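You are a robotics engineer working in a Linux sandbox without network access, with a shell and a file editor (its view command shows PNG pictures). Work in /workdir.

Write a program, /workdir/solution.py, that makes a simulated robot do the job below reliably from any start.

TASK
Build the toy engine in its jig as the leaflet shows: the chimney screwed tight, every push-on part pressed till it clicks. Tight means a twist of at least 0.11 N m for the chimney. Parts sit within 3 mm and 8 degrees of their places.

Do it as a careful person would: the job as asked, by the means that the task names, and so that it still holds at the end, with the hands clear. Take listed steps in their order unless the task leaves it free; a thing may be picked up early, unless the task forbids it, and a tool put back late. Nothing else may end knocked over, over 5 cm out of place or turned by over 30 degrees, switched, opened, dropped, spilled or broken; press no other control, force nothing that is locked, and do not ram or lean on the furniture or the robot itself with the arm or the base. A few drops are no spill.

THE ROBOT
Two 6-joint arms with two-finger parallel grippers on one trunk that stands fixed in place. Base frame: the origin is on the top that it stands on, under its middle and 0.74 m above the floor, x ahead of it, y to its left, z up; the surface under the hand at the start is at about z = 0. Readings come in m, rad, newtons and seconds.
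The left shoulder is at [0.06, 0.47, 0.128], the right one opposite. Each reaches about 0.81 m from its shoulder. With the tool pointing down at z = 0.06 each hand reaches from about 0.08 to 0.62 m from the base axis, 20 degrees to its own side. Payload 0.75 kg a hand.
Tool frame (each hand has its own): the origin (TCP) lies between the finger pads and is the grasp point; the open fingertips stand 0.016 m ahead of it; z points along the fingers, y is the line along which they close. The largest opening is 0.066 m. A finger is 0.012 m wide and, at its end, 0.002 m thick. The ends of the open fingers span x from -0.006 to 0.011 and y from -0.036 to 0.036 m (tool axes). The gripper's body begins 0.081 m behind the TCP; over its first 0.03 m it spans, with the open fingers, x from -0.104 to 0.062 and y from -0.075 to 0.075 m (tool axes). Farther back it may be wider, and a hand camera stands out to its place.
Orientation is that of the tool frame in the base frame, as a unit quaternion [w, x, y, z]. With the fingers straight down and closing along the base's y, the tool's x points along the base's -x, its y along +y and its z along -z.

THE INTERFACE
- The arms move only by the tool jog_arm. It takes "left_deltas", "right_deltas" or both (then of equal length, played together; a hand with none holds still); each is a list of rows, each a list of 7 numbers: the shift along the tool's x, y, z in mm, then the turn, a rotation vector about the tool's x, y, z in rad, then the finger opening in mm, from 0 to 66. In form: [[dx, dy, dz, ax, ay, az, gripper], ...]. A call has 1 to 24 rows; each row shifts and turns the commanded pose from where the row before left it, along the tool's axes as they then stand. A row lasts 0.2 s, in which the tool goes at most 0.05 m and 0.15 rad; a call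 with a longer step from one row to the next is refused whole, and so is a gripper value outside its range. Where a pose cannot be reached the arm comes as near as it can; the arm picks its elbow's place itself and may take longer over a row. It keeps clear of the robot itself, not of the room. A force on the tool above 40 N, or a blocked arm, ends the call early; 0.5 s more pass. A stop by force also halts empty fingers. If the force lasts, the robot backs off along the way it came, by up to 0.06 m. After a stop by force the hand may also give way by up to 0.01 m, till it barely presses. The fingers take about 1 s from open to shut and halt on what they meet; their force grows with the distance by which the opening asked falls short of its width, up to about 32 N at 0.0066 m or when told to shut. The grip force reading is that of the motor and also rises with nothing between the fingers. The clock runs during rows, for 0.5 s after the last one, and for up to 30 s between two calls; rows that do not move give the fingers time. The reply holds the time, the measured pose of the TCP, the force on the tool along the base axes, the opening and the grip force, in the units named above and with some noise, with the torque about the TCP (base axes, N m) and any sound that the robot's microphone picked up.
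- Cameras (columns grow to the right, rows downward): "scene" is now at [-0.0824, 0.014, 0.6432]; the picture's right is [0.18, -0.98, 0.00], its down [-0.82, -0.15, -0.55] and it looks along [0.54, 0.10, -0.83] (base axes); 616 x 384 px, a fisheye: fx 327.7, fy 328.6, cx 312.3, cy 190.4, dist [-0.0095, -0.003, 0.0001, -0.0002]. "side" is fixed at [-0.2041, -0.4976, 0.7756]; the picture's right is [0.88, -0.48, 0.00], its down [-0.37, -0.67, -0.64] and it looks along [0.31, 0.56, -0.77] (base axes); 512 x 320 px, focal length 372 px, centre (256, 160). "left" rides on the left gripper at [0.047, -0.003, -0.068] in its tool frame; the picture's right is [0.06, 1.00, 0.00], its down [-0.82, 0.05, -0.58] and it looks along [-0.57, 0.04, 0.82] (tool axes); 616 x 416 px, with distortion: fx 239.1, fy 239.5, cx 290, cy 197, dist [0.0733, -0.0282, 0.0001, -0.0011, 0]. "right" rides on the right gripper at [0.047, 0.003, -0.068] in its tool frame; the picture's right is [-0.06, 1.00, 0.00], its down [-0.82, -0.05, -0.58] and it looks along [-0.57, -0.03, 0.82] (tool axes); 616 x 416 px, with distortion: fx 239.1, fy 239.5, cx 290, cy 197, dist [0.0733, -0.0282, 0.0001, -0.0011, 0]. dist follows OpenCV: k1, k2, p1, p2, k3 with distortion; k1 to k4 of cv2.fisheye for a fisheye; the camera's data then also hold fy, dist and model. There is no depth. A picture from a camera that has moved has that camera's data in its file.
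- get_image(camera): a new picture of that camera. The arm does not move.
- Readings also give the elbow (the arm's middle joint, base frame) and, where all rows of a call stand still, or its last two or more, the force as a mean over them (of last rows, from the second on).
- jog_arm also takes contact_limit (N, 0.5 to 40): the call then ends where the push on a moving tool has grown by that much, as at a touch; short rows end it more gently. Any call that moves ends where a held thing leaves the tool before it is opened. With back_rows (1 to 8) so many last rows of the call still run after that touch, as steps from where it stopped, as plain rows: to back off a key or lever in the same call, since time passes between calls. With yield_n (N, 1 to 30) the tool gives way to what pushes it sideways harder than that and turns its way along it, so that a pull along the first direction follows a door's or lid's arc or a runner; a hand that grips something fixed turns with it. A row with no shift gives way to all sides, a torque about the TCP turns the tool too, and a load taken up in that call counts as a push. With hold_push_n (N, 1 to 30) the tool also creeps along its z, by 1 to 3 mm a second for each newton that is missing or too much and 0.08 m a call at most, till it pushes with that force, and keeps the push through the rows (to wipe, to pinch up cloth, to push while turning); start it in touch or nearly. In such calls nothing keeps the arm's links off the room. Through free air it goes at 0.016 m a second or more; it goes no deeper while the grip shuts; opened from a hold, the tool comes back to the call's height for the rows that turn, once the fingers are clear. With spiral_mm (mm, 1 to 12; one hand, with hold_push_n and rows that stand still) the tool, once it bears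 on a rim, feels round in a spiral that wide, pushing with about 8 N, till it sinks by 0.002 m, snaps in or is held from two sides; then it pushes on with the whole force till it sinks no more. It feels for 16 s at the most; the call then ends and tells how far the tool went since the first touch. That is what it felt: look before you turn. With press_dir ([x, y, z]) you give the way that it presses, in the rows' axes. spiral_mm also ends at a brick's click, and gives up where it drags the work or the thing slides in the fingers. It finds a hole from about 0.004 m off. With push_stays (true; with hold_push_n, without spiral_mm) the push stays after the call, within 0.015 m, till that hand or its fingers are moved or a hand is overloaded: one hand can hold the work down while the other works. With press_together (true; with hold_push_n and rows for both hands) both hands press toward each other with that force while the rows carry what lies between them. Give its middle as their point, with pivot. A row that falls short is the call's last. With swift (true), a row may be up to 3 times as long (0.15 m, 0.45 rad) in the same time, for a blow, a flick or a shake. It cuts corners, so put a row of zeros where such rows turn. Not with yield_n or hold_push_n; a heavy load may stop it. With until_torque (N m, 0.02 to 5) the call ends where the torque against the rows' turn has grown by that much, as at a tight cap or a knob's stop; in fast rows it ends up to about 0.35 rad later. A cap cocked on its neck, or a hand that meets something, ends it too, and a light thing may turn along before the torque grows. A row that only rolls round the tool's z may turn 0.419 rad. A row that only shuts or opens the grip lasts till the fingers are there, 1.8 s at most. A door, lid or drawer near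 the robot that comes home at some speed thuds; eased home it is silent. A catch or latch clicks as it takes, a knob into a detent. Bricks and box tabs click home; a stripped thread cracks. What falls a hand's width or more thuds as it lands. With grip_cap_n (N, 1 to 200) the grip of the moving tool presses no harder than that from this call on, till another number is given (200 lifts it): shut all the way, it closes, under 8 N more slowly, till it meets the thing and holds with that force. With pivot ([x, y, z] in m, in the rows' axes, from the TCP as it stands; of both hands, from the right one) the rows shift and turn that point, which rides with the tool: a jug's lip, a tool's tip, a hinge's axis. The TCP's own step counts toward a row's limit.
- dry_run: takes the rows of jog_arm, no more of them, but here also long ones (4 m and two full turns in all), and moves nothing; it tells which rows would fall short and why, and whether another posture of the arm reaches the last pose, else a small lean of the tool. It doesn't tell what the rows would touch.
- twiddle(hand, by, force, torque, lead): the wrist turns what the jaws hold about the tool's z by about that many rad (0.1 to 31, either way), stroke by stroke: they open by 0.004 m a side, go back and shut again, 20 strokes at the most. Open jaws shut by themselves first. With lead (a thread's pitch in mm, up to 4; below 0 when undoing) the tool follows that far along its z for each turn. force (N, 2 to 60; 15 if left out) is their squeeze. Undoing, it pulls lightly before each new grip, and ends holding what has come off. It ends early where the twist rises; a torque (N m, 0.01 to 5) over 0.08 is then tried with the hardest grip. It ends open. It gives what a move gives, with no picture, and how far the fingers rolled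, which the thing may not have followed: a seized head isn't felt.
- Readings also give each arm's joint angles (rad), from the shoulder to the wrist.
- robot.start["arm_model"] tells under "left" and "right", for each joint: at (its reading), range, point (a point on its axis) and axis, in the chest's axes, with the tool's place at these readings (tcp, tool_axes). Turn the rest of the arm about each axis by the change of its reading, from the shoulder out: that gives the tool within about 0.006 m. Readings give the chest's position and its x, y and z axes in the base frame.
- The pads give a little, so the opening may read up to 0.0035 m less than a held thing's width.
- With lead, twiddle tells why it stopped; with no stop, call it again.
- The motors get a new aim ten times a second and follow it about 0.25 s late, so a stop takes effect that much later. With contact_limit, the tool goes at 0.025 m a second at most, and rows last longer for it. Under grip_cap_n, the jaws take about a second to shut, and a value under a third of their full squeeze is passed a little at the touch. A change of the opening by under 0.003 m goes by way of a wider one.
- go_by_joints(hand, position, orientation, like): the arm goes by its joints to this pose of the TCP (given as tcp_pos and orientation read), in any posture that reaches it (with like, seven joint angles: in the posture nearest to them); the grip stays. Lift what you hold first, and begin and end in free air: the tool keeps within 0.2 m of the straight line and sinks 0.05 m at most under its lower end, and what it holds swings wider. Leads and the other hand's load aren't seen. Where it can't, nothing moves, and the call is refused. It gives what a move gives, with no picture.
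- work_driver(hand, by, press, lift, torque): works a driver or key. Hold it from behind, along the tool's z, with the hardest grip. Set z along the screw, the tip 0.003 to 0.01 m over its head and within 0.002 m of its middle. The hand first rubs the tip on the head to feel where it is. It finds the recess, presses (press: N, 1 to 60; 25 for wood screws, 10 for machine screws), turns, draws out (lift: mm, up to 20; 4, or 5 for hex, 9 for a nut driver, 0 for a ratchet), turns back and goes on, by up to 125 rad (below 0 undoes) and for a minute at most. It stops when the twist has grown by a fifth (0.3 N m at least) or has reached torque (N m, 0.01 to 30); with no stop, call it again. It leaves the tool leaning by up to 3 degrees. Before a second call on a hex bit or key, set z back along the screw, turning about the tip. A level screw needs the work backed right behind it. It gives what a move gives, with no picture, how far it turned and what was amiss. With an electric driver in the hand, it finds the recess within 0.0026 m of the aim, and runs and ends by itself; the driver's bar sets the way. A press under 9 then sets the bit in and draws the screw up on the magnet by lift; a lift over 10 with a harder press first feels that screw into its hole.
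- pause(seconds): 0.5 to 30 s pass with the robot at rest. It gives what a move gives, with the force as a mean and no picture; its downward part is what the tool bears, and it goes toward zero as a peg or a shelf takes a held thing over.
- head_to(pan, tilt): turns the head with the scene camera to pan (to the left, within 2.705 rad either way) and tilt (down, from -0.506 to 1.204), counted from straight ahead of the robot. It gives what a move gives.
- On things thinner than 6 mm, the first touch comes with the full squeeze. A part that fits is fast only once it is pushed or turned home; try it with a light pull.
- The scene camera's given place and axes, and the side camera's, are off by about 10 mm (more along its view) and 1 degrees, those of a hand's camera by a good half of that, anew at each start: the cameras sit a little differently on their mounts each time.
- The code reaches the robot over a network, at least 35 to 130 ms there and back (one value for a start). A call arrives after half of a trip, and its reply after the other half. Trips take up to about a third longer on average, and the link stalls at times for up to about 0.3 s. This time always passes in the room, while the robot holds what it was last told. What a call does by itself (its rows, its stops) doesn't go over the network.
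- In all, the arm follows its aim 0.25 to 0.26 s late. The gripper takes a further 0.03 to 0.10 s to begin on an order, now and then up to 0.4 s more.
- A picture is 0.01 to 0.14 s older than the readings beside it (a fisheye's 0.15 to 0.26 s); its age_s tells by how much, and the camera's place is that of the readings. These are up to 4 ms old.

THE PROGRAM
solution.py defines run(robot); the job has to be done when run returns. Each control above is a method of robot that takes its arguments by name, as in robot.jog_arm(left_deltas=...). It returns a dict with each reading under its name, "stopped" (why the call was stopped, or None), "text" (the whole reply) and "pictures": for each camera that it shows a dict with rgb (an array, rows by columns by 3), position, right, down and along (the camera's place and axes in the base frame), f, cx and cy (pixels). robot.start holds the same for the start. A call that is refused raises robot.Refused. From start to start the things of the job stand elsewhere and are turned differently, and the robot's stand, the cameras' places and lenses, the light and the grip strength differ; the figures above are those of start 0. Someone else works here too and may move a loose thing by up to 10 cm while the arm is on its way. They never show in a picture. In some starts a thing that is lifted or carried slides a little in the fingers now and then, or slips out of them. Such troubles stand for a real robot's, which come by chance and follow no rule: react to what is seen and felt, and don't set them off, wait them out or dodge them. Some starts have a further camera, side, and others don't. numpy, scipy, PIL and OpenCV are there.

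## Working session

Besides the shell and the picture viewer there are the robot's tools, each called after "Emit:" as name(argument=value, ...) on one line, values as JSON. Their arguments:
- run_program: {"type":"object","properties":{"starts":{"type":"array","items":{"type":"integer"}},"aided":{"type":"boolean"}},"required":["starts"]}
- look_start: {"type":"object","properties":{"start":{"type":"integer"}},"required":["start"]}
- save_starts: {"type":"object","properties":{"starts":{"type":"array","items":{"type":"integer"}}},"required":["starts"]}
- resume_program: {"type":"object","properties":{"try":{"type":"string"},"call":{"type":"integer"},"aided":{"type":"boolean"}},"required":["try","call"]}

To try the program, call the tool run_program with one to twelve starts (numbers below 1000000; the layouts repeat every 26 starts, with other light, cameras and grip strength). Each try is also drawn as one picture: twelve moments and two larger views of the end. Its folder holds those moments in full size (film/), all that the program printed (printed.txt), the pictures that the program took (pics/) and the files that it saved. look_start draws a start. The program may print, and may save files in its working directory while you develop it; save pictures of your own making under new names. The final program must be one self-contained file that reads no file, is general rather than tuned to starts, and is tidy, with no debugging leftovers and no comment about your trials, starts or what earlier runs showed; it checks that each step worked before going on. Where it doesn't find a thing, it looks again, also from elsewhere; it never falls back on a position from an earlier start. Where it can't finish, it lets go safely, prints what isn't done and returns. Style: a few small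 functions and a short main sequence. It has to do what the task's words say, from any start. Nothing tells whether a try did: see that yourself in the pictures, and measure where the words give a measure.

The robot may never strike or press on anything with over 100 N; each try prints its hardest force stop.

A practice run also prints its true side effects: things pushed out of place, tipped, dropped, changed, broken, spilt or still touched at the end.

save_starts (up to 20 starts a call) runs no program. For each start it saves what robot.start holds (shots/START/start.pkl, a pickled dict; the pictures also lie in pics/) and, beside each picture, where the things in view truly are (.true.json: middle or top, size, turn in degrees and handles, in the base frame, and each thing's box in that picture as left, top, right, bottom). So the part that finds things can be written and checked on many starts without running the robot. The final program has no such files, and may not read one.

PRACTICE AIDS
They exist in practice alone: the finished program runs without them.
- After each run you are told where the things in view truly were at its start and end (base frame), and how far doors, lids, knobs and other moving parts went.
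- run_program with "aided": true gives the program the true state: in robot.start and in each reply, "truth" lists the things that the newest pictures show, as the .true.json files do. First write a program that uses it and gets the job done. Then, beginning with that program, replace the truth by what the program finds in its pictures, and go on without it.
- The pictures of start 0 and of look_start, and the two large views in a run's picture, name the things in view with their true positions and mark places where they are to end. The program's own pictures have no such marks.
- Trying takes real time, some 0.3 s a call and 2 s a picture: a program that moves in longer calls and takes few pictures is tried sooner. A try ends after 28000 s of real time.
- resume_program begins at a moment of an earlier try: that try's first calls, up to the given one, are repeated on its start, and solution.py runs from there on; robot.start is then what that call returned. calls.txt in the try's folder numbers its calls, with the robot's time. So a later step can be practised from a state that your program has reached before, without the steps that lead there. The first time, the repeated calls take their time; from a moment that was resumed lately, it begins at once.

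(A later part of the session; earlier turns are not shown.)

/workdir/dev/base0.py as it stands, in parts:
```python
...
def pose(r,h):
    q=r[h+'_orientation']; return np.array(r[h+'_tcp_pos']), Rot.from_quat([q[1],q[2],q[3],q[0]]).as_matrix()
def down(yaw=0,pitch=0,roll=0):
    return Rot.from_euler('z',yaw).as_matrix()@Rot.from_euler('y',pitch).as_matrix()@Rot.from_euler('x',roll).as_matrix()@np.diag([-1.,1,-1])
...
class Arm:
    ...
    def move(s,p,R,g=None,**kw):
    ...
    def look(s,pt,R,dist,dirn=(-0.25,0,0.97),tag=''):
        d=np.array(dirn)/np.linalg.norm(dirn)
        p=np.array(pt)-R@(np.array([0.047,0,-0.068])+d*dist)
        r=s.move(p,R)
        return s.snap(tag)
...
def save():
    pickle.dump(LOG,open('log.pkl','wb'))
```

View /tmp/a.png

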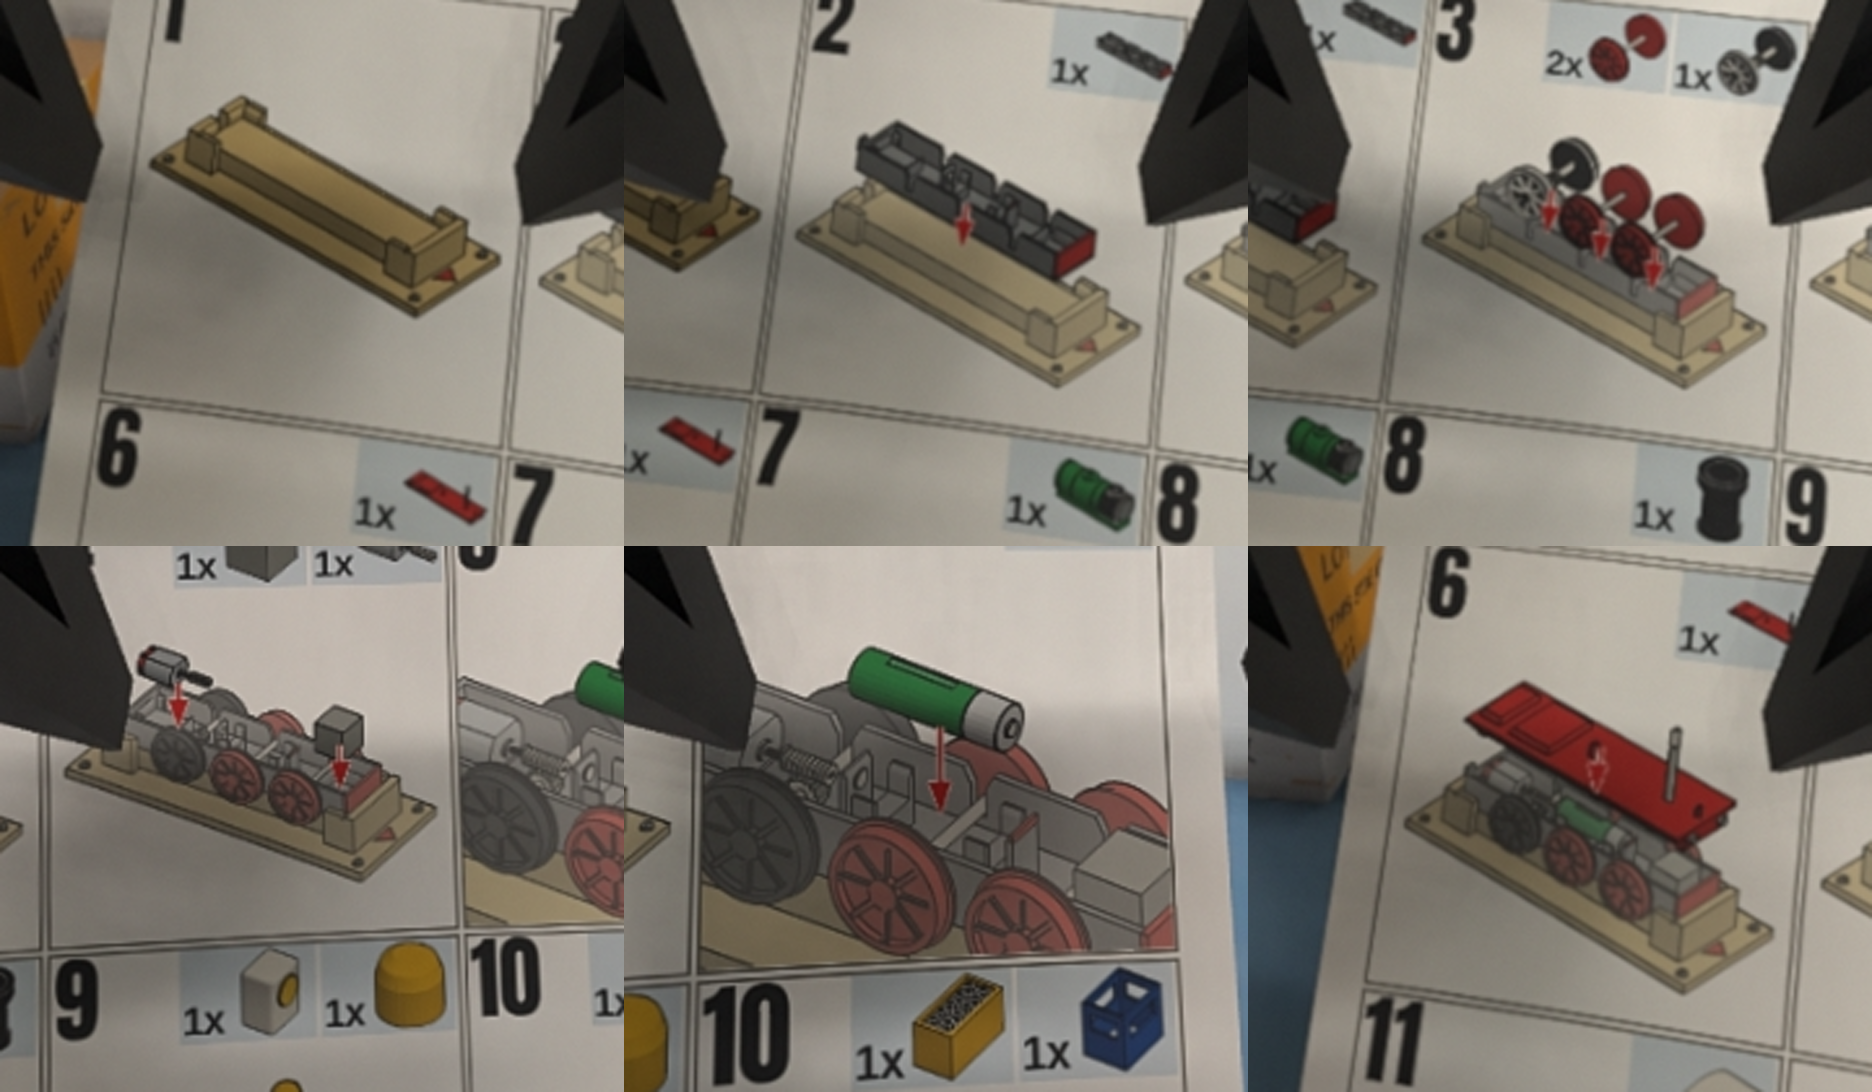

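View /tmp/b.png

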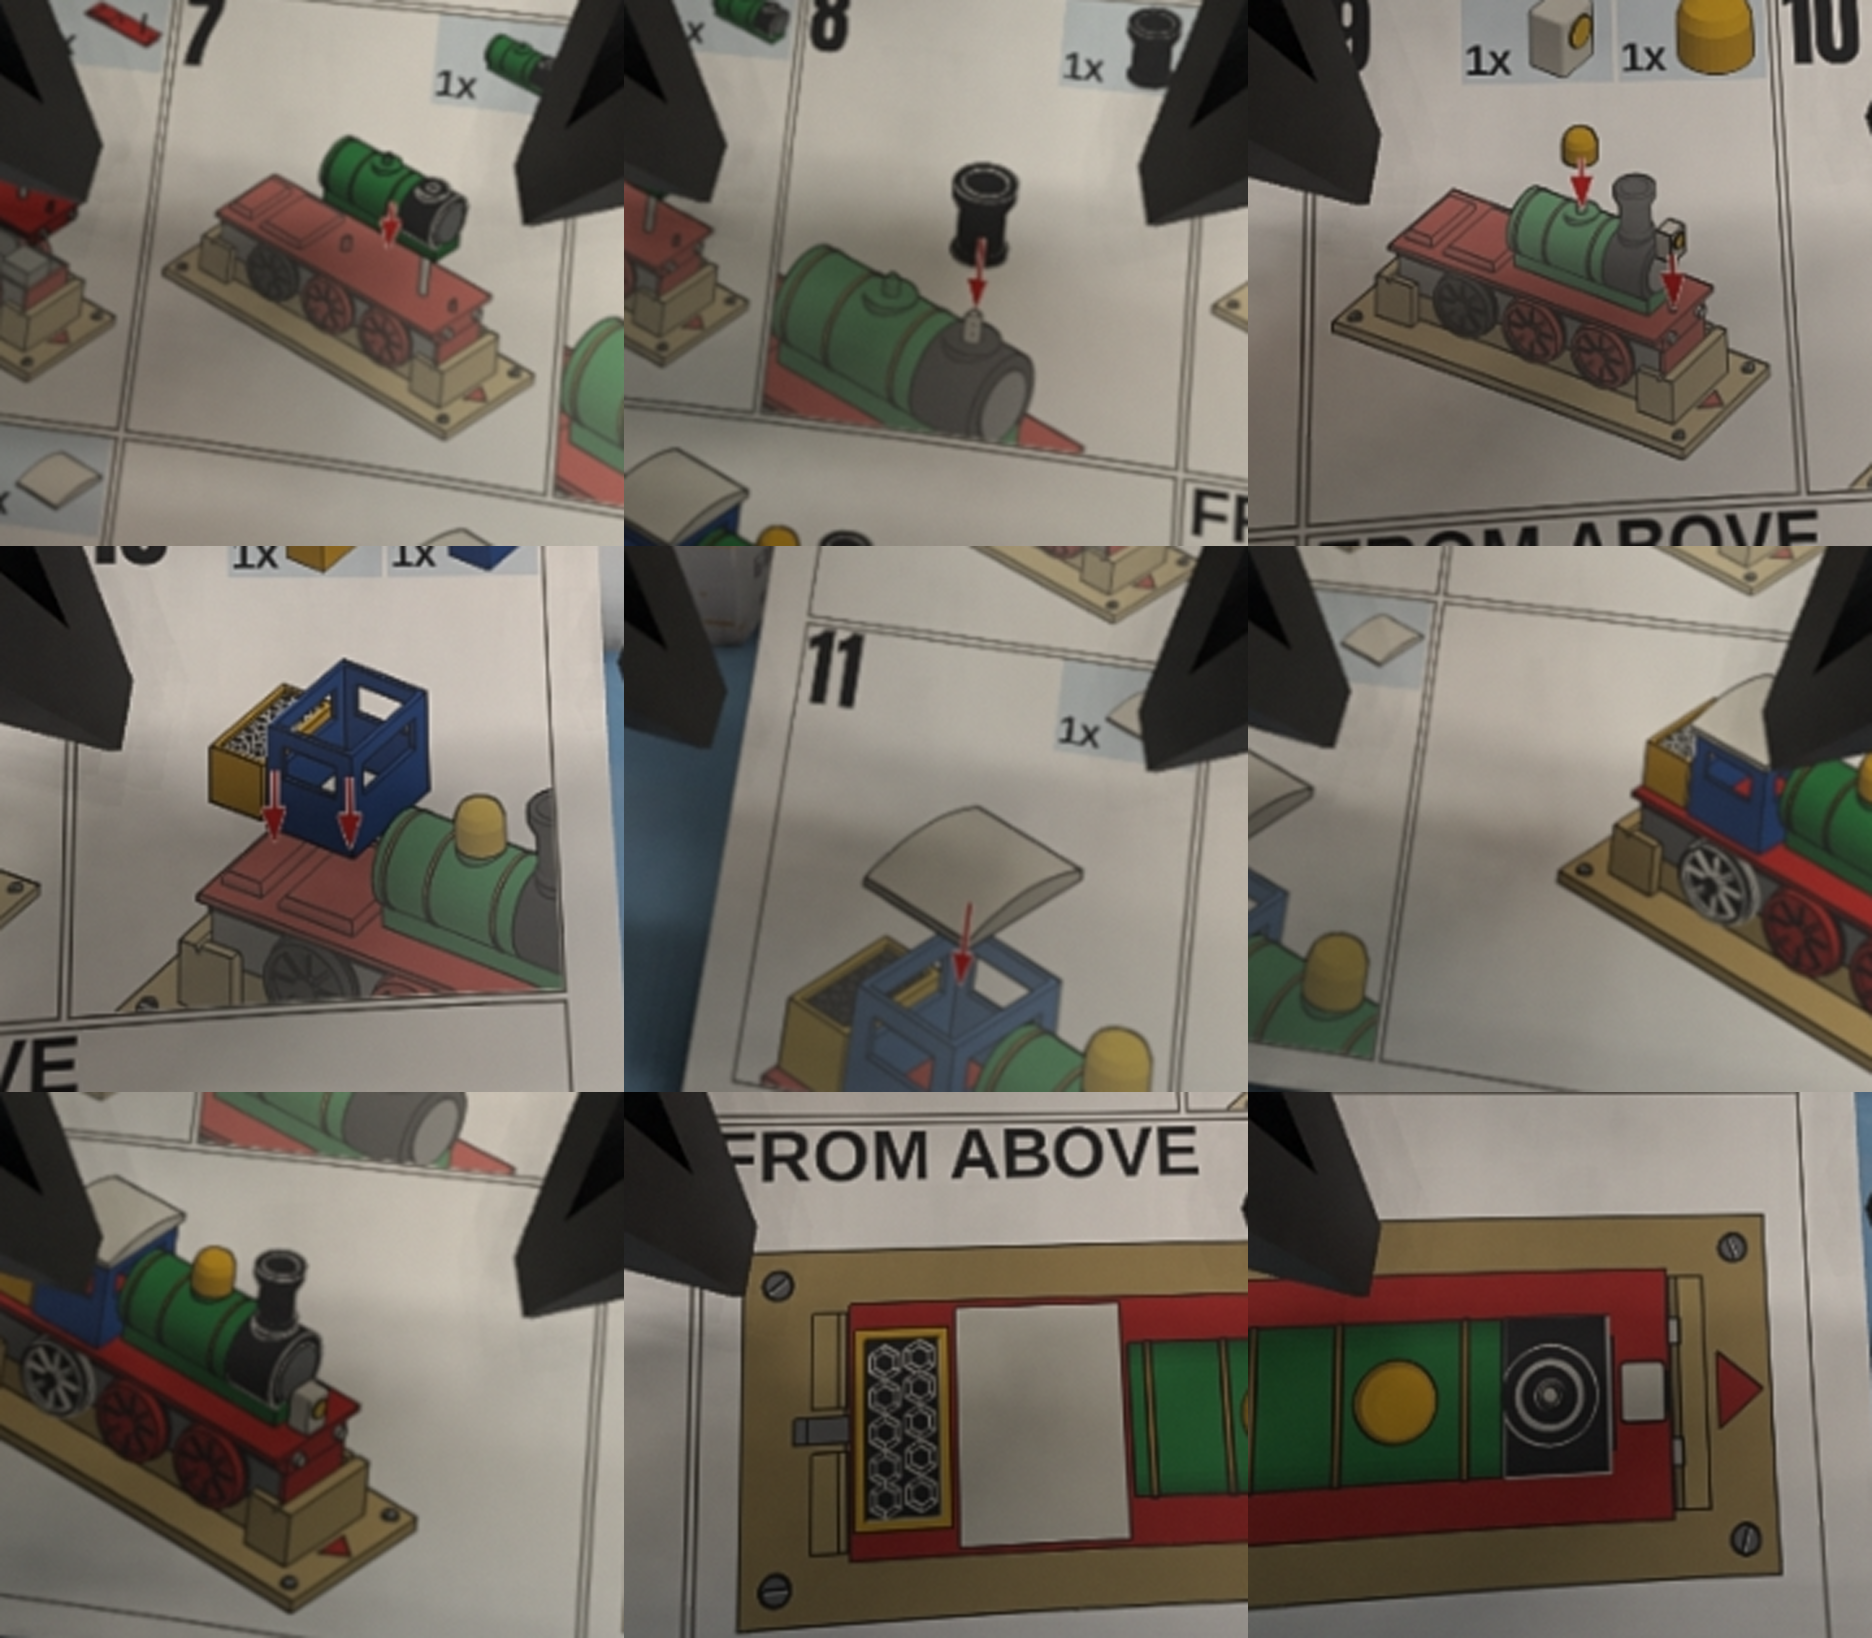

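```bash
cd /workdir
cat > solution.py <<'E'
import sys; sys.path.insert(0,'/workdir/dev')
from base0 import *
def run(robot):
    L=Arm(robot,'left');Rr=Arm(robot,'right')
    T={}
    for t in robot.start['truth']: T.setdefault(t['name'],t)
    Rr.move([0.25,-0.3,0.25],down())
    L.move([0.22,0.2,0.2],down())
    def views(A,name,pt,dist,angs):
        for yaw,pitch in angs:
            A.look(pt,down(np.radians(yaw),np.radians(pitch)),dist,tag=name)
    L.look([0.15,0.02,0.01],down(0,0.3),0.22,tag='jig')
    views(L,'jig',[0.15,0.02,0.01],0.17,[(0,0),(0,25),(-45,0),(-90,0),(-90,-20),(-135,0),(-180,0)])
    views(L,'jigrear',[0.15,0.1,0.01],0.125,[(-180,0),(-90,0),(0,0),(0,25)])
    views(L,'jigfront',[0.15,-0.06,0.01],0.125,[(0,0),(-45,0),(-90,0)])
    L.move([0.2,0.2,0.15],down(-1))
    views(L,'motor',T['engine motor']['centre'],0.12,[(-90,0),(-90,20),(0,0),(0,20)])
    L.move([0.2,0.2,0.15],down(0))
    views(L,'weight',T['ballast weight']['centre'],0.12,[(0,0),(-60,0)])
    L.move([0.2,0.3,0.15],down(0))
    views(L,'wheels',T['geared wheelset']['centre'],0.135,[(0,0),(0,25),(-45,0),(-90,0),(-90,25),(-90,-15),(-135,0),(-180,0)])
    L.move([0.17,0.3,0.15],down(-3.14))
    views(L,'cell',T['green cell']['centre'],0.13,[(-180,0),(-180,20)])
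    L.move([0.15,0.25,0.15],down(-3.14))
    c=np.array(T['engine chassis']['centre'])
    views(L,'chassis',c,0.15,[(-180,0),(-180,25),(-135,0),(-90,0),(-90,25)])
    for dy in (0.05,0,-0.05):
        views(L,'chassis',c+[0,dy,0],0.12,[(-180,0),(-180,25),(-90,20),(-90,0)])
    L.move([0.2,0.3,0.2],down(-1))
    Rr.move([0.2,-0.2,0.2],down(0))
    for n in ('chimney','yellow dome','cab roof','headlamp'):
        views(Rr,n,T[n]['centre'],0.125,[(0,0),(0,25),(90,0),(90,-20)] + ([(160,-10)] if n=='headlamp' else []))
        Rr.move(Rr.p+[0,0,0.08],Rr.R)
    views(Rr,'bunker',T['coal bunker']['centre'],0.125,[(0,0),(0,20),(-30,-15)])
    Rr.move([0.2,-0.25,0.2],down(0))
    views(Rr,'cab',T['blue cab']['centre'],0.14,[(45,0),(90,0),(90,25),(135,0),(180,0),(180,-20)])
    Rr.move([0.15,-0.25,0.2],down(3.14))
    views(Rr,'boiler',T['green boiler']['centre'],0.14,[(180,0),(180,25),(180,-20),(135,0),(90,0),(90,25),(45,0),(0,0)])
    Rr.move([0.12,-0.2,0.2],down(0))
    Rr.move([0.12,-0.2,0.2],down(1.57))
    c=np.array(T['red footplate']['centre'])
    views(Rr,'foot',c,0.15,[(90,0),(90,25),(135,0),(180,0),(180,25),(180,-25)])
    views(Rr,'foot',c+[0,-0.06,-0.02],0.14,[(180,-30),(135,-20)])
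    save()
E
```

```text
(no output)
```

Emit:
run_program(starts=[0], aided=true)

```text
start 0: the program ran to its end; ended at 198 s after 197 calls; force stops 0; side effects: none; picture: runs/006_start0/film.png
truly, at the start (base frame, m): engine chassis middle [0.041, 0.218, 0.012], turned -92.0 degrees; geared wheelset middle [0.14, 0.26, 0.026], turned -90.0 degrees; plain wheelset middle [0.14, 0.312, 0.026], turned -90.0 degrees; plain wheelset middle [0.14, 0.208, 0.026], turned -90.0 degrees; engine motor middle [0.243, 0.106, 0.008], turned -106.0 degrees; ballast weight middle [0.251, 0.272, 0.011], turned -56.0 degrees; green boiler middle [0.116, -0.173, 0.025], turned -94.0 degrees; green cell middle [0.153, 0.377, 0.007], turned -119.0 degrees; red footplate middle [0.033, -0.177, 0.035], turned -93.0 degrees; chimney middle [0.247, -0.082, 0.015], turned -101.0 degrees; yellow dome middle [0.275, -0.217, 0.009], turned -60.0 degrees; headlamp middle [0.171, -0.298, 0.009], turned -109.0 degrees; blue cab middle [0.084, -0.314, 0.022], turned -106.0 degrees; cab roof middle [0.297, -0.164, 0.007], turned -91.0 degrees; coal bunker middle [0.376, -0.173, 0.012], turned -68.0 degrees; engine leaflet middle [0.413, 0.096, 0.133], turned -89.0 degrees
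truly, at the end (base frame, m): engine chassis middle [0.041, 0.218, 0.012], turned -92.0 degrees; geared wheelset middle [0.14, 0.26, 0.026], turned -90.0 degrees; plain wheelset middle [0.14, 0.312, 0.026], turned -90.0 degrees; plain wheelset middle [0.14, 0.208, 0.026], turned -90.0 degrees; engine motor middle [0.243, 0.106, 0.008], turned -106.0 degrees; ballast weight middle [0.251, 0.272, 0.011], turned -56.0 degrees; green boiler middle [0.116, -0.173, 0.025], turned -94.0 degrees; green cell middle [0.153, 0.377, 0.007], turned -119.0 degrees; red footplate middle [0.033, -0.177, 0.035], turned -93.0 degrees; chimney middle [0.247, -0.082, 0.015], turned -101.0 degrees; yellow dome middle [0.275, -0.217, 0.009], turned -60.0 degrees; headlamp middle [0.171, -0.298, 0.009], turned -109.0 degrees; blue cab middle [0.084, -0.314, 0.022], turned -106.0 degrees; cab roof middle [0.297, -0.164, 0.007], turned -91.0 degrees; coal bunker middle [0.376, -0.173, 0.012], turned -68.0 degrees; engine leaflet middle [0.372, 0.147, 0.133], turned -111.0 degrees
3.9, 1.6]
pic 71 cab 0.9
move right [ 0.0719 -0.314   0.0896] err [1.2 3.5 0.2] [ 0.5 -0.6 -0.9] None t 1.2 [0.5, 3.9, 0.5]
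pic 72 cab 0.7
move right [ 0.0958 -0.314   0.0896] err [-1.4 -0.4 -2.3] [ 0.  -0.9 -0.5] None t 0.6 [-2.4, -3.6, -2.6]
pic 73 cab 0.8
move right [ 0.15 -0.25  0.2 ] err [-0.3 -0.3 -3.6] [-0.1  0.  -0.6] None t 1.0 [-0.4, -3.7, -3.4]
move right [ 0.1039 -0.173   0.0926] err [2.1 2.3 2.6] [-0.  -0.3 -0.6] None t 0.8 [0.1, 0.5, 1.6]
pic 74 boiler 0.7
move right [ 0.0765 -0.173   0.0811] err [0.6 4.3 2.1] [ 0.8 -0.1 -0.3] None t 0.7 [0.6, 0.9, 1.2]
pic 75 boiler 0.6
move right [ 0.1278 -0.173   0.0926] err [ 0.3 -0.8 -1.5] [ 0.  -0.8 -0.5] None t 1.0 [-1.1, -5.2, -0.7]
pic 76 boiler 0.9
move right [ 0.1075 -0.1645  0.0926] err [ 0.7  0.1 -3.4] [-0.4 -0.2 -0.2] None t 1.2 [-0.7, -0.8, -2.1]
pic 77 boiler 0.6
move right [ 0.116  -0.1609  0.0926] err [-1.4 -2.2 -1.7] [-0.2 -0.5  0.2] None t 1.3 [-1.7, -5.4, -0.4]
pic 78 boiler 0.7
move right [ 0.116  -0.1335  0.0811] err [ 1.6 -1.1 -1.1] [ 0.2 -0.3 -0.7] None t 0.8 [-0.6, -6.3, -1.2]
pic 79 boiler 0.6
move right [ 0.1245 -0.1645  0.0926] err [ 1.1  1.6 -2.4] [-0.8 -0.1  0.2] None t 1.2 [1.3, 6.3, 0.2]
pic 80 boiler 0.7
move right [ 0.1281 -0.173   0.0926] err [-0.4  2.9 -2.2] [-0.6 -0.2  0.1] None t 1.1 [2.0, 6.2, -0.7]
pic 81 boiler 0.9
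move right [ 0.12 -0.2   0.2 ] err [ 0.1 -1.3 -7. ] [-1.  -0.1 -0.3] None t 0.7 [0.2, 0.1, -3.0]
move right [ 0.12 -0.2   0.2 ] err [-0.5 -0.6 -4.9] [-0.9 -0.2 -0.3] None t 2.0 [-0.1, -0.5, -3.1]
move right [ 0.033  -0.1674  0.1123] err [1.3 3.1 2.5] [ 0.4 -0.4 -0.3] None t 0.8 [0.3, 2.3, 4.1]
pic 82 foot 0.7
move right [ 0.033  -0.1357  0.101 ] err [ 0.3 -0.1 -2.7] [ 0.2 -0.9 -0.2] None t 1.0 [0.2, -6.4, -1.3]
pic 83 foot 0.8
move right [ 0.0262 -0.1702  0.1123] err [  6.5  31.6 -16.1] [-20.9  -9.3 -37.8] None t 0.6 [-0.7, 8.2, -0.7]
pic 84 foot 0.6
move right [ 0.0234 -0.177   0.1123] err [  9.3  38.3 -16.2] [-17.  -17.7 -82.2] None t 0.7 [-0.8, 8.4, -0.8]
pic 85 foot 0.6
move right [-0.0083 -0.177   0.101 ] err [41.1 38.2 -4.9] [  1.2   2.7 -83.6] None t 0.6 [-0.8, 7.6, -0.7]
pic 86 foot 1.0
move right [ 0.057  -0.177   0.1091] err [-24.2  38.1 -13. ] [-35.1 -37.9 -78. ] None t 0.6 [-0.8, 7.6, -0.5]
pic 87 foot 0.7
move right [ 0.0563 -0.237   0.0795] err [-23.5  98.   16.6] [-38.5 -41.9 -76.9] None t 0.7 [0.6, 7.7, -1.3]
pic 88 foot 0.7
move right [ 0.0413 -0.2453  0.0826] err [-0.5  0.3  3. ] [ 0.6 -0.2  0.7] None t 2.4 [0.0, 4.0, 1.1]
pic 89 foot 0.7
```

```bash
cd /workdir && cat > dev/sheet.py <<'E'
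import cv2,pickle,numpy as np,sys
def sheet(ims,out,cols=3):
    ims=list(ims)
    while len(ims)%cols: ims.append(np.zeros_like(ims[0]))
    cv2.imwrite(out,np.vstack([np.hstack(ims[i:i+cols]) for i in range(0,len(ims),cols)]))
def lab(im,t):
    im=np.ascontiguousarray(im); cv2.putText(im,str(t),(5,20),0,0.6,(0,255,255),2); return im
E
python - <<'E'
import sys; sys.path.insert(0,'/workdir/dev')
from sheet import *
L=pickle.load(open('/workdir/runs/006_start0/log.pkl','rb'))
print([(i,l['tag']) for i,l in enumerate(L)])
for i,l in enumerate(L):
    for t in l['truth']:
        if 'leaf' in t['name']: print(i,t['centre'],end=';')
sheet([lab(L[i]['pic']['rgb'][:,:,::-1],i) for i in (0,2,3,4,5,7,8,11,14)],'/tmp/a.png')
E
grep -B1 -A1 "\['" runs/006_start0/printed.txt | cut -c1-330 | head -30
```

```text
[(0, 'jig'), (1, 'jig'), (2, 'jig'), (3, 'jig'), (4, 'jig'), (5, 'jig'), (6, 'jig'), (7, 'jig'), (8, 'jigrear'), (9, 'jigrear'), (10, 'jigrear'), (11, 'jigrear'), (12, 'jigfront'), (13, 'jigfront'), (14, 'jigfront'), (15, 'motor'), (16, 'motor'), (17, 'motor'), (18, 'motor'), (19, 'weight'), (20, 'weight'), (21, 'wheels'), (22, 'wheels'), (23, 'wheels'), (24, 'wheels'), (25, 'wheels'), (26, 'wheels'), (27, 'wheels'), (28, 'wheels'), (29, 'cell'), (30, 'cell'), (31, 'chassis'), (32, 'chassis'), (33, 'chassis'), (34, 'chassis'), (35, 'chassis'), (36, 'chassis'), (37, 'chassis'), (38, 'chassis'), (39, 'chassis'), (40, 'chassis'), (41, 'chassis'), (42, 'chassis'), (43, 'chassis'), (44, 'chassis'), (45, 'chassis'), (46, 'chassis'), (47, 'chassis'), (48, 'chimney'), (49, 'chimney'), (50, 'chimney'), (51, 'chimney'), (52, 'yellow dome'), (53, 'yellow dome'), (54, 'yellow dome'), (55, 'yellow dome'), (56, 'cab roof'), (57, 'cab roof'), (58, 'cab roof'), (59, 'cab roof'), (60, 'headlamp'),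 (61, 'headlamp'), (62, 'headlamp'), (63, 'headlamp'), (64, 'headlamp'), (65, 'bunker'), (66, 'bunker'), (67, 'bunker'), (68, 'cab'), (69, 'cab'), (70, 'cab'), (71, 'cab'), (72, 'cab'), (73, 'cab'), (74, 'boiler'), (75, 'boiler'), (76, 'boiler'), (77, 'boiler'), (78, 'boiler'), (79, 'boiler'), (80, 'boiler'), (81, 'boiler'), (82, 'foot'), (83, 'foot'), (84, 'foot'), (85, 'foot'), (86, 'foot'), (87, 'foot'), (88, 'foot'), (89, 'foot')]
0 [0.413, 0.096, 0.133];1 [0.413, 0.096, 0.133];2 [0.413, 0.096, 0.133];3 [0.413, 0.096, 0.133];4 [0.413, 0.096, 0.133];5 [0.413, 0.096, 0.133];6 [0.413, 0.096, 0.133];7 [0.413, 0.096, 0.133];8 [0.413, 0.096, 0.133];9 [0.413, 0.096, 0.133];10 [0.413, 0.096, 0.133];11 [0.413, 0.096, 0.133];12 [0.413, 0.096, 0.133];13 [0.413, 0.096, 0.133];14 [0.413, 0.096, 0.133];15 [0.413, 0.096, 0.133];16 [0.413, 0.096, 0.133];17 [0.413, 0.096, 0.133];18 [0.449, 0.092, 0.133];19 [0.449, 0.092, 0.133];20 [0.449, 0.092, 0.133];21 [0.449, 0.092, 0.133];22 [0.449, 0.092, 0.133];23 [0.449, 0.092, 0.133];24 [0.449, 0.092, 0.133];25 [0.449, 0.092, 0.133];26 [0.449, 0.092, 0.133];27 [0.449, 0.092, 0.133];28 [0.449, 0.092, 0.133];29 [0.449, 0.092, 0.133];30 [0.449, 0.092, 0.133];35 [0.449, 0.092, 0.133];42 [0.449, 0.092, 0.133];48 [0.449, 0.092, 0.133];49 [0.459, 0.094, 0.133];50 [0.461, 0.095, 0.133];51 [0.461, 0.095, 0.133];52 [0.461, 0.095, 0.133];53 [0.461, 0.095, 0.133];54 [0.461, 0.095, 0.133];55 [0.461, 0.095, 0.133];56 [0.461, 0.095, 0.133];57 [0.461, 0.095, 0.133];58 [0.362, 0.15, 0.14];59 [0.372, 0.147, 0.133];60 [0.372, 0.147, 0.133];61 [0.372, 0.147, 0.133];62 [0.372, 0.147, 0.133];63 [0.372, 0.147, 0.133];64 [0.372, 0.147, 0.133];65 [0.372, 0.147, 0.133];66 [0.372, 0.147, 0.133];67 [0.372, 0.147, 0.133];68 [0.372, 0.147, 0.133];69 [0.372, 0.147, 0.133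];70 [0.372, 0.147, 0.133];71 [0.372, 0.147, 0.133];72 [0.372, 0.147, 0.133];73 [0.372, 0.147, 0.133];74 [0.372, 0.147, 0.133];75 [0.372, 0.147, 0.133];76 [0.372, 0.147, 0.133];77 [0.372, 0.147, 0.133];78 [0.372, 0.147, 0.133];79 [0.372, 0.147, 0.133];80 [0.372, 0.147, 0.133];81 [0.372, 0.147, 0.133];82 [0.372, 0.147, 0.133];83 [0.372, 0.147, 0.133];84 [0.372, 0.147, 0.133];85 [0.372, 0.147, 0.133];86 [0.372, 0.147, 0.133];87 [0.372, 0.147, 0.133];88 [0.372, 0.147, 0.133];89 [0.372, 0.147, 0.133];
```

View /tmp/a.png

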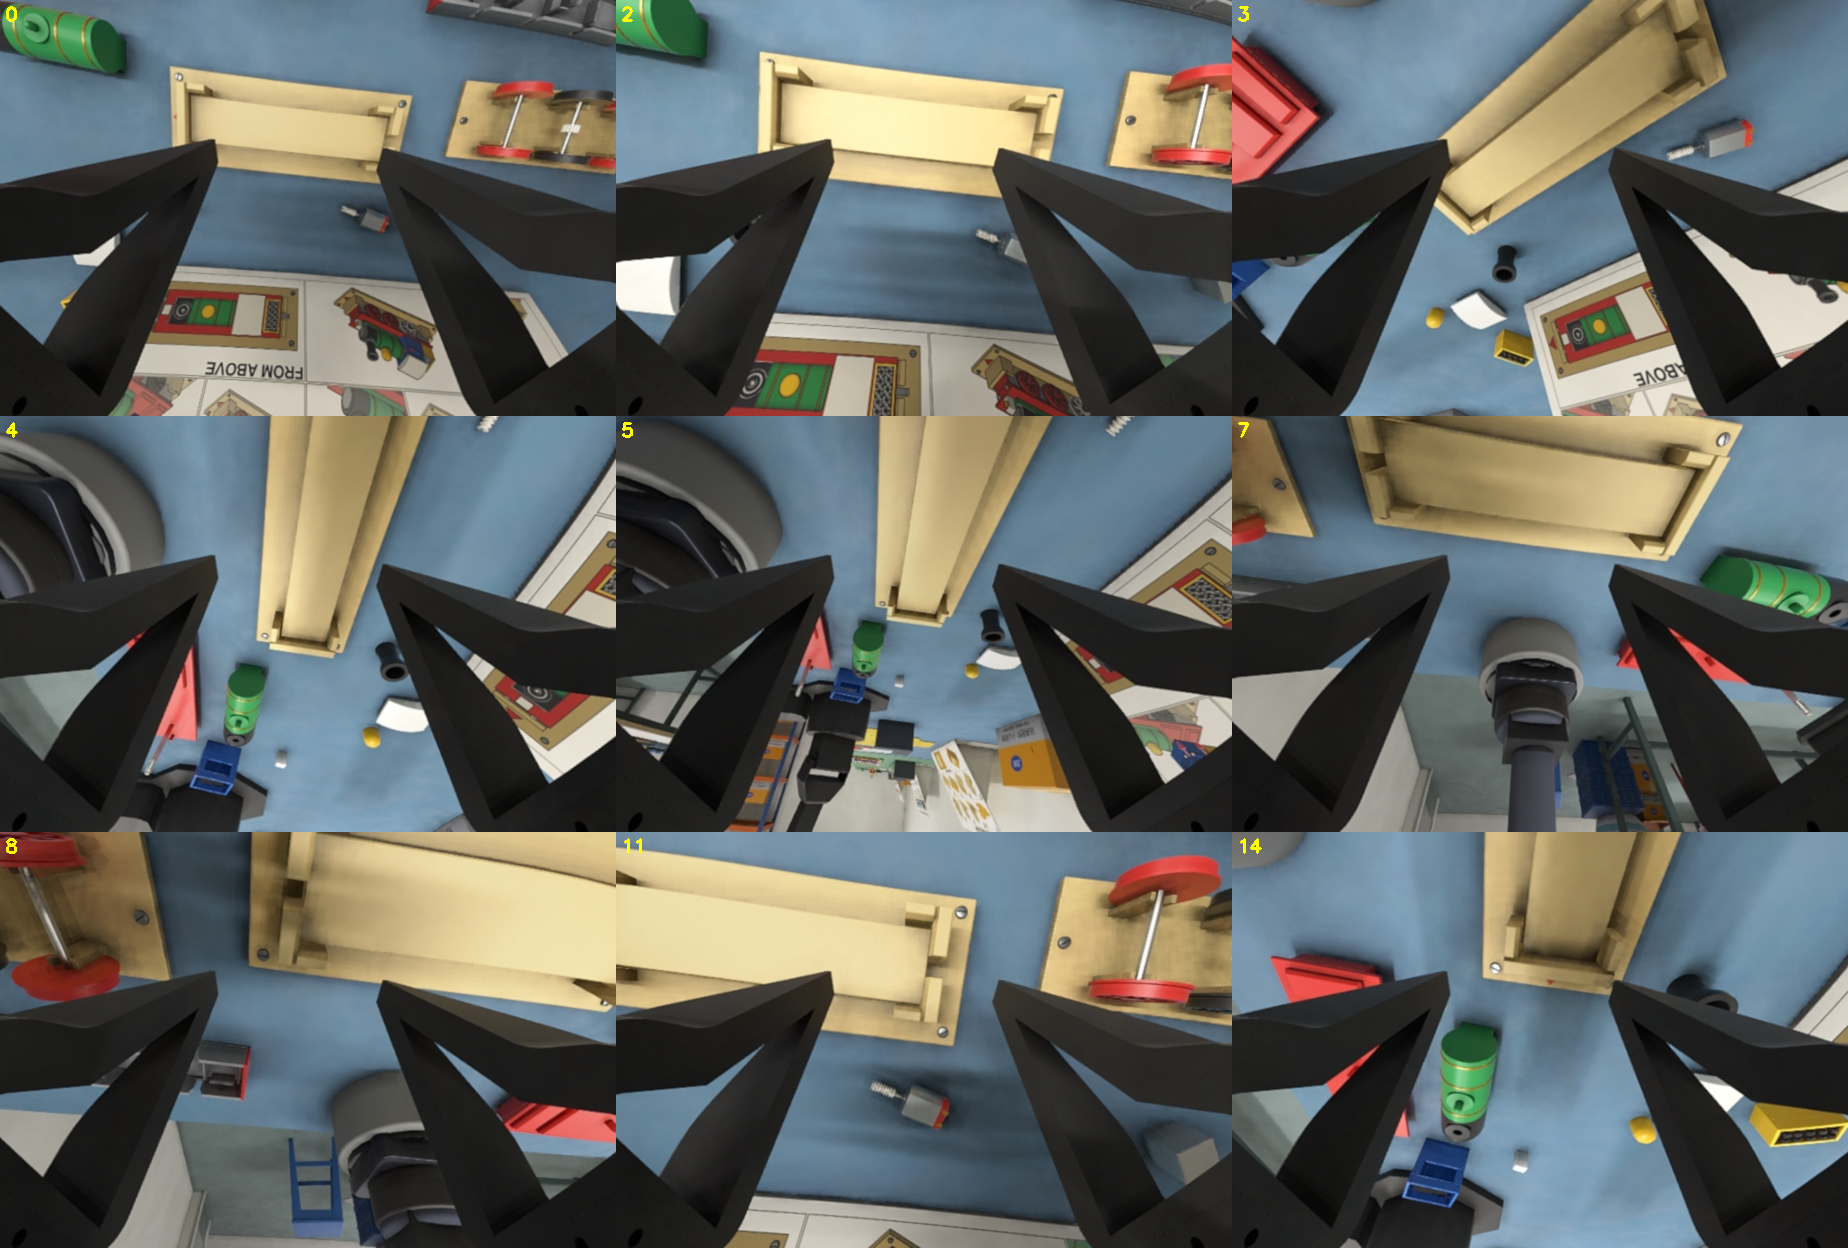

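```bash
cd /workdir && python - <<'E'
import sys; sys.path.insert(0,'/workdir/dev')
from sheet import *
L=pickle.load(open('/workdir/runs/006_start0/log.pkl','rb'))
def c(i,x0=130,x1=470,y0=0,y1=230,s=1.8):
    return lab(cv2.resize(L[i]['pic']['rgb'][y0:y1,x0:x1,::-1],None,fx=s,fy=s,interpolation=cv2.INTER_CUBIC),i)
sheet([c(i) for i in (31,32,33,35,36,37,40,41,42,44,45,46)],'/tmp/a.png')
sheet([c(i) for i in (21,22,23,24,25,27)],'/tmp/b.png')
E
```

```text
(no output)
```

View /tmp/a.png

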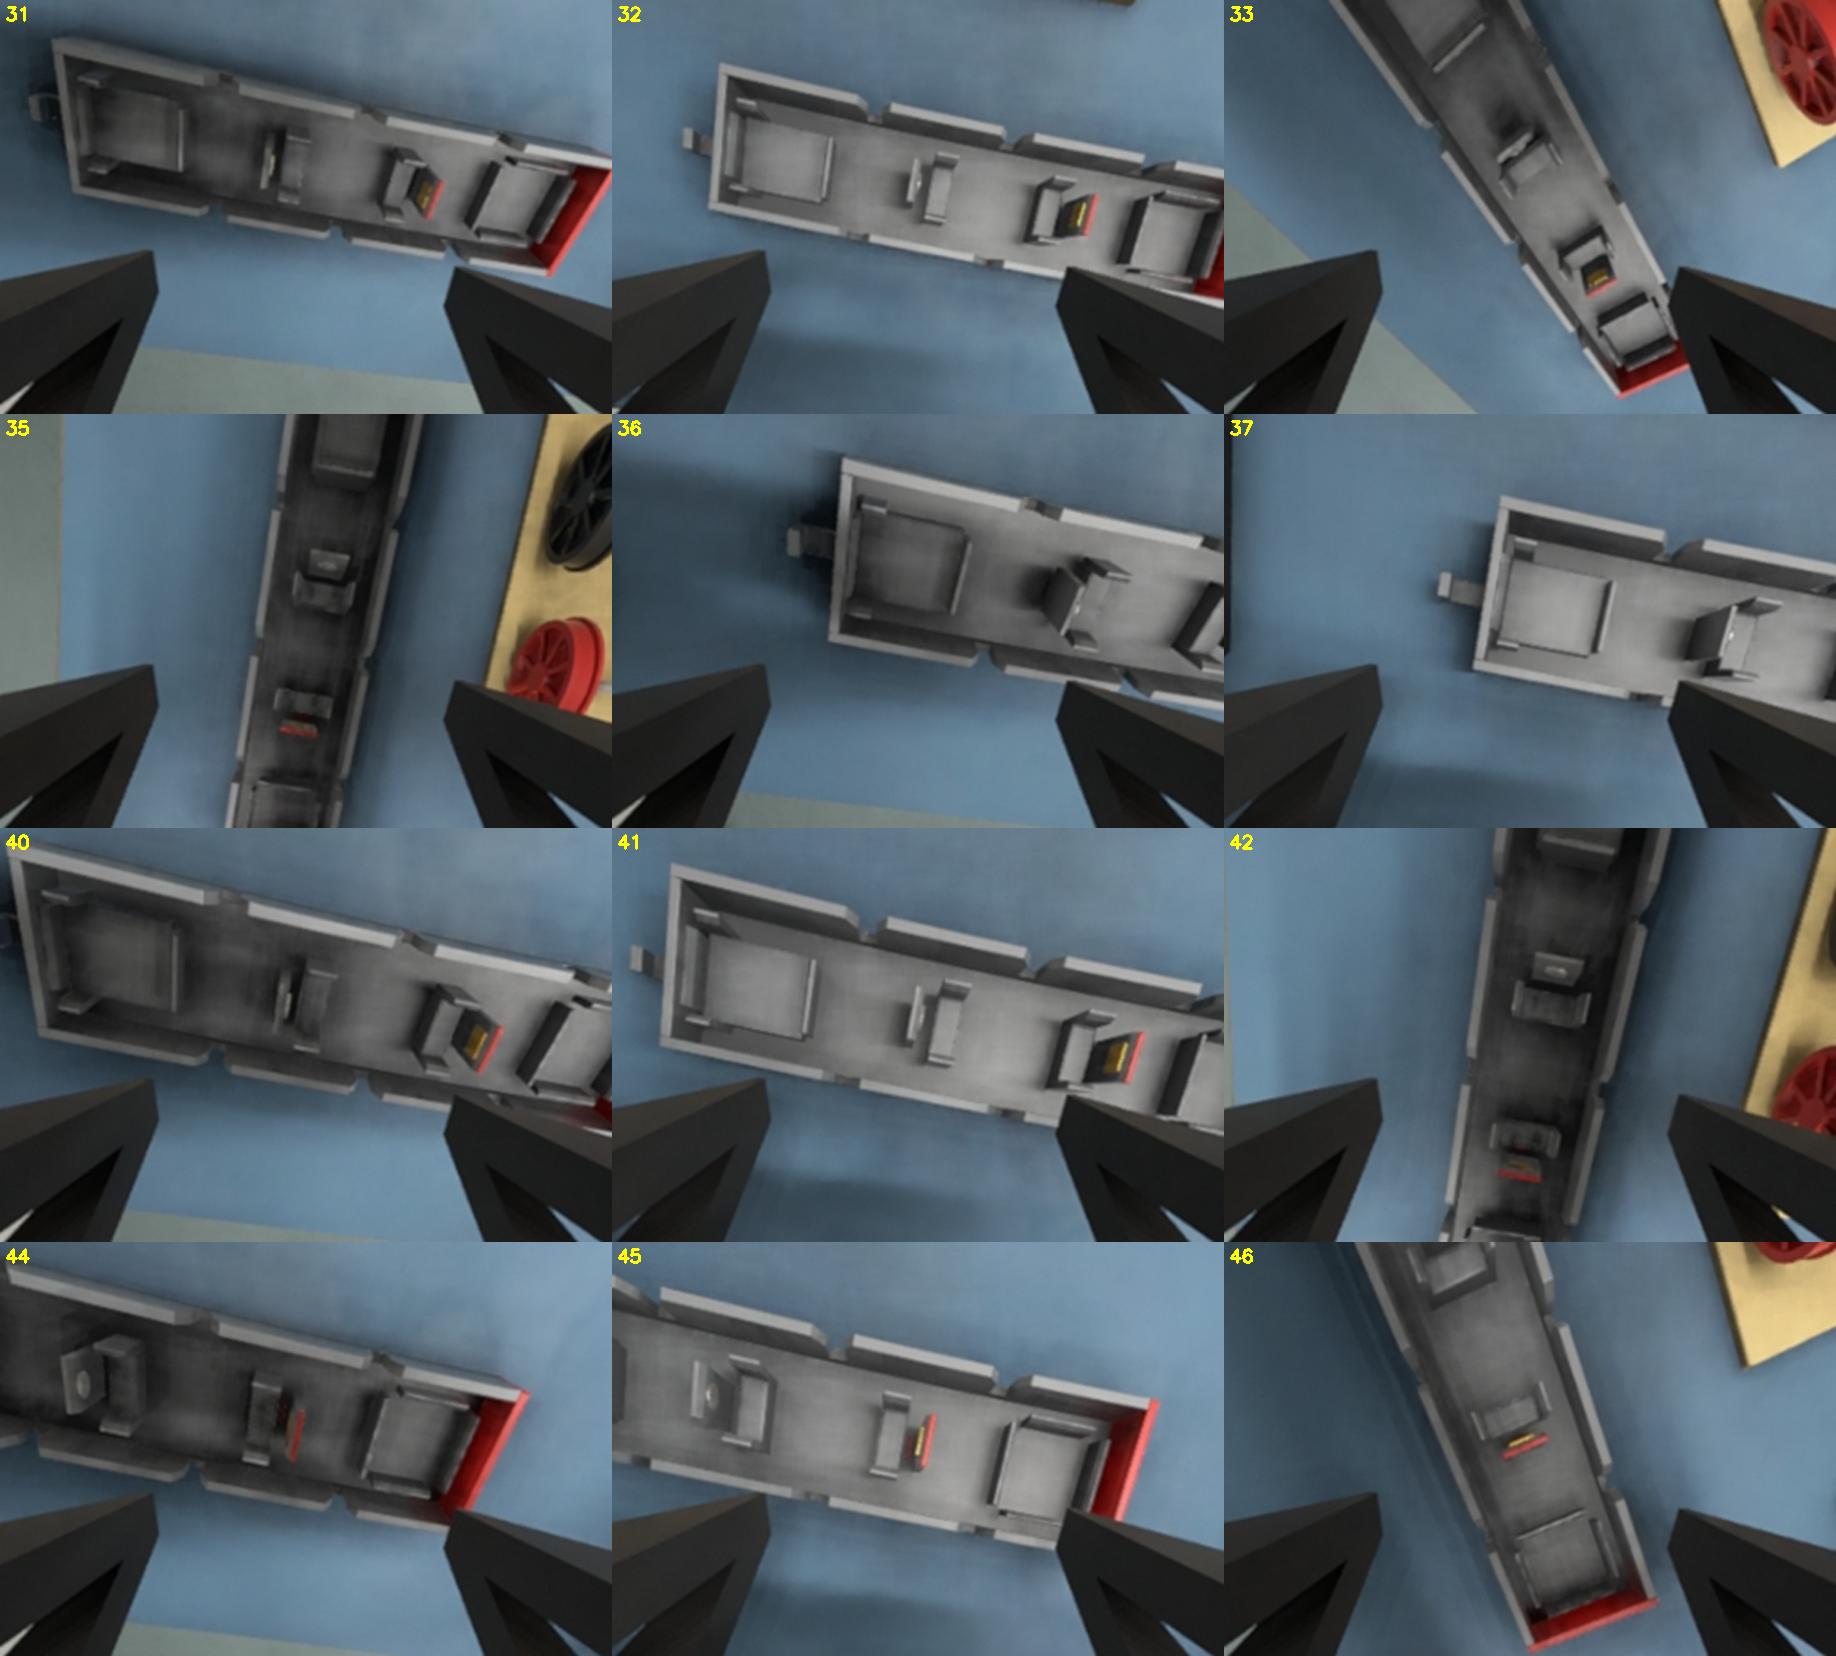

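View /tmp/b.png

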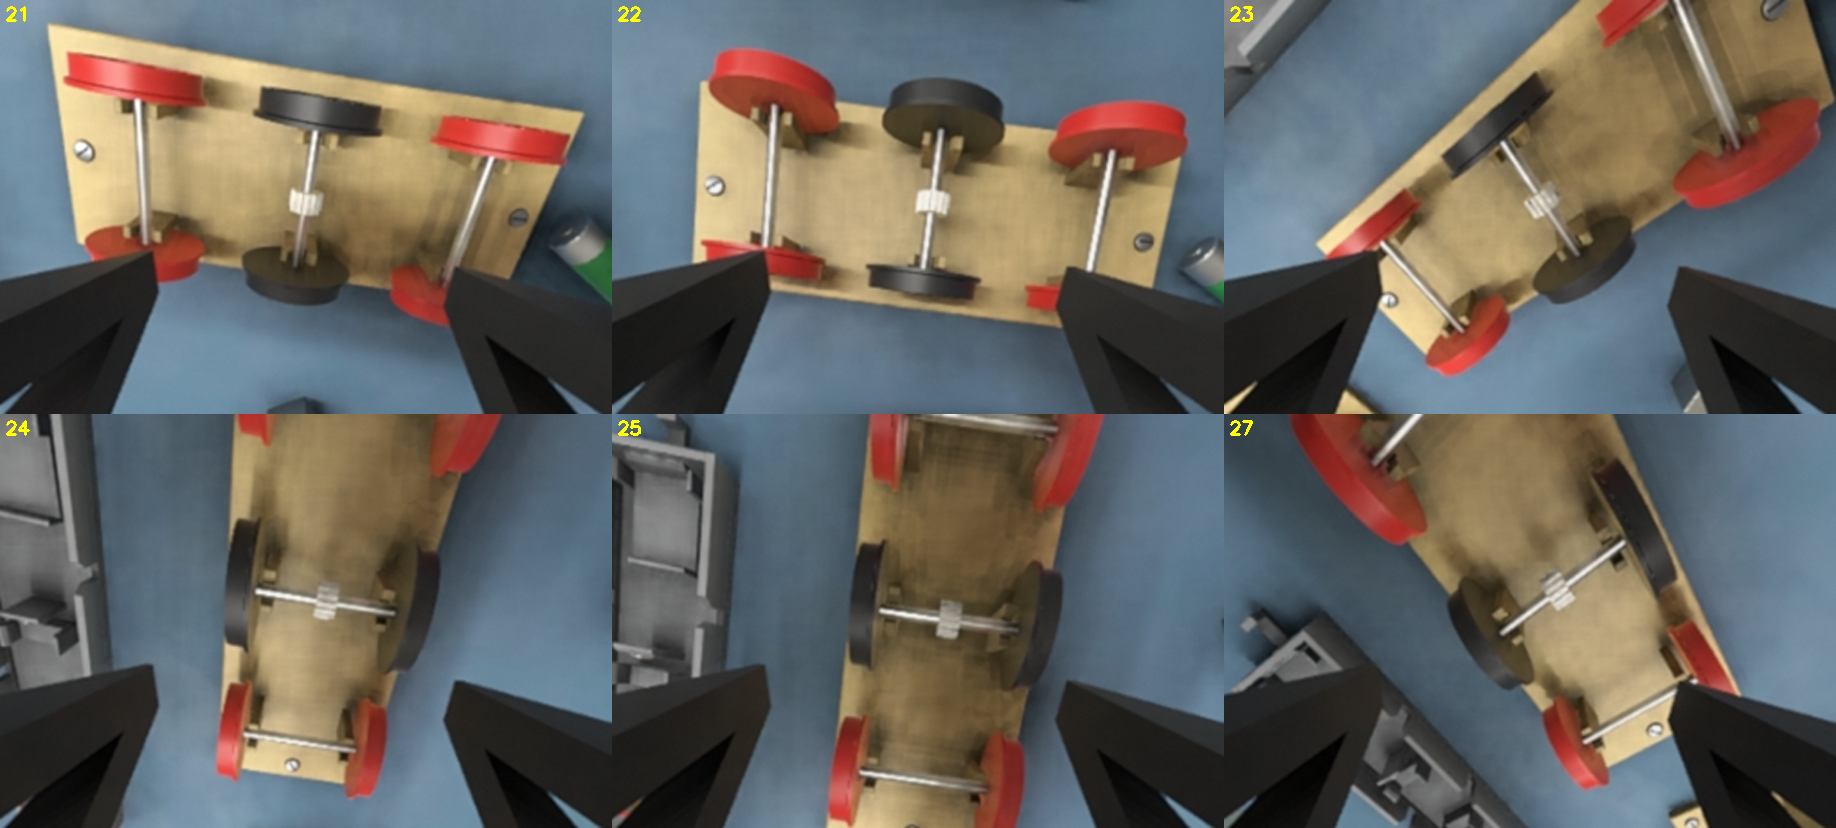

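```bash
cd /workdir && python - <<'E'
import sys; sys.path.insert(0,'/workdir/dev')
from sheet import *
L=pickle.load(open('/workdir/runs/006_start0/log.pkl','rb'))
def c(i,x0=130,x1=470,y0=0,y1=230,s=1.8):
    return lab(cv2.resize(L[i]['pic']['rgb'][y0:y1,x0:x1,::-1],None,fx=s,fy=s,interpolation=cv2.INTER_CUBIC),i)
def d(i):
    x=300 if i<48 else 290
    return c(i,x-65,x+65,50,170,2.35)
sheet([d(i) for i in (15,16,17,18,19,20,29,30,48,49,50,51,52,53,55,56,57,59,60,61,63,64,65,67)],'/tmp/a.png',6)
sheet([c(i) for i in (69,70,73,74,76,79,81,82,89)],'/tmp/b.png')
E
```

```text
(no output)
```

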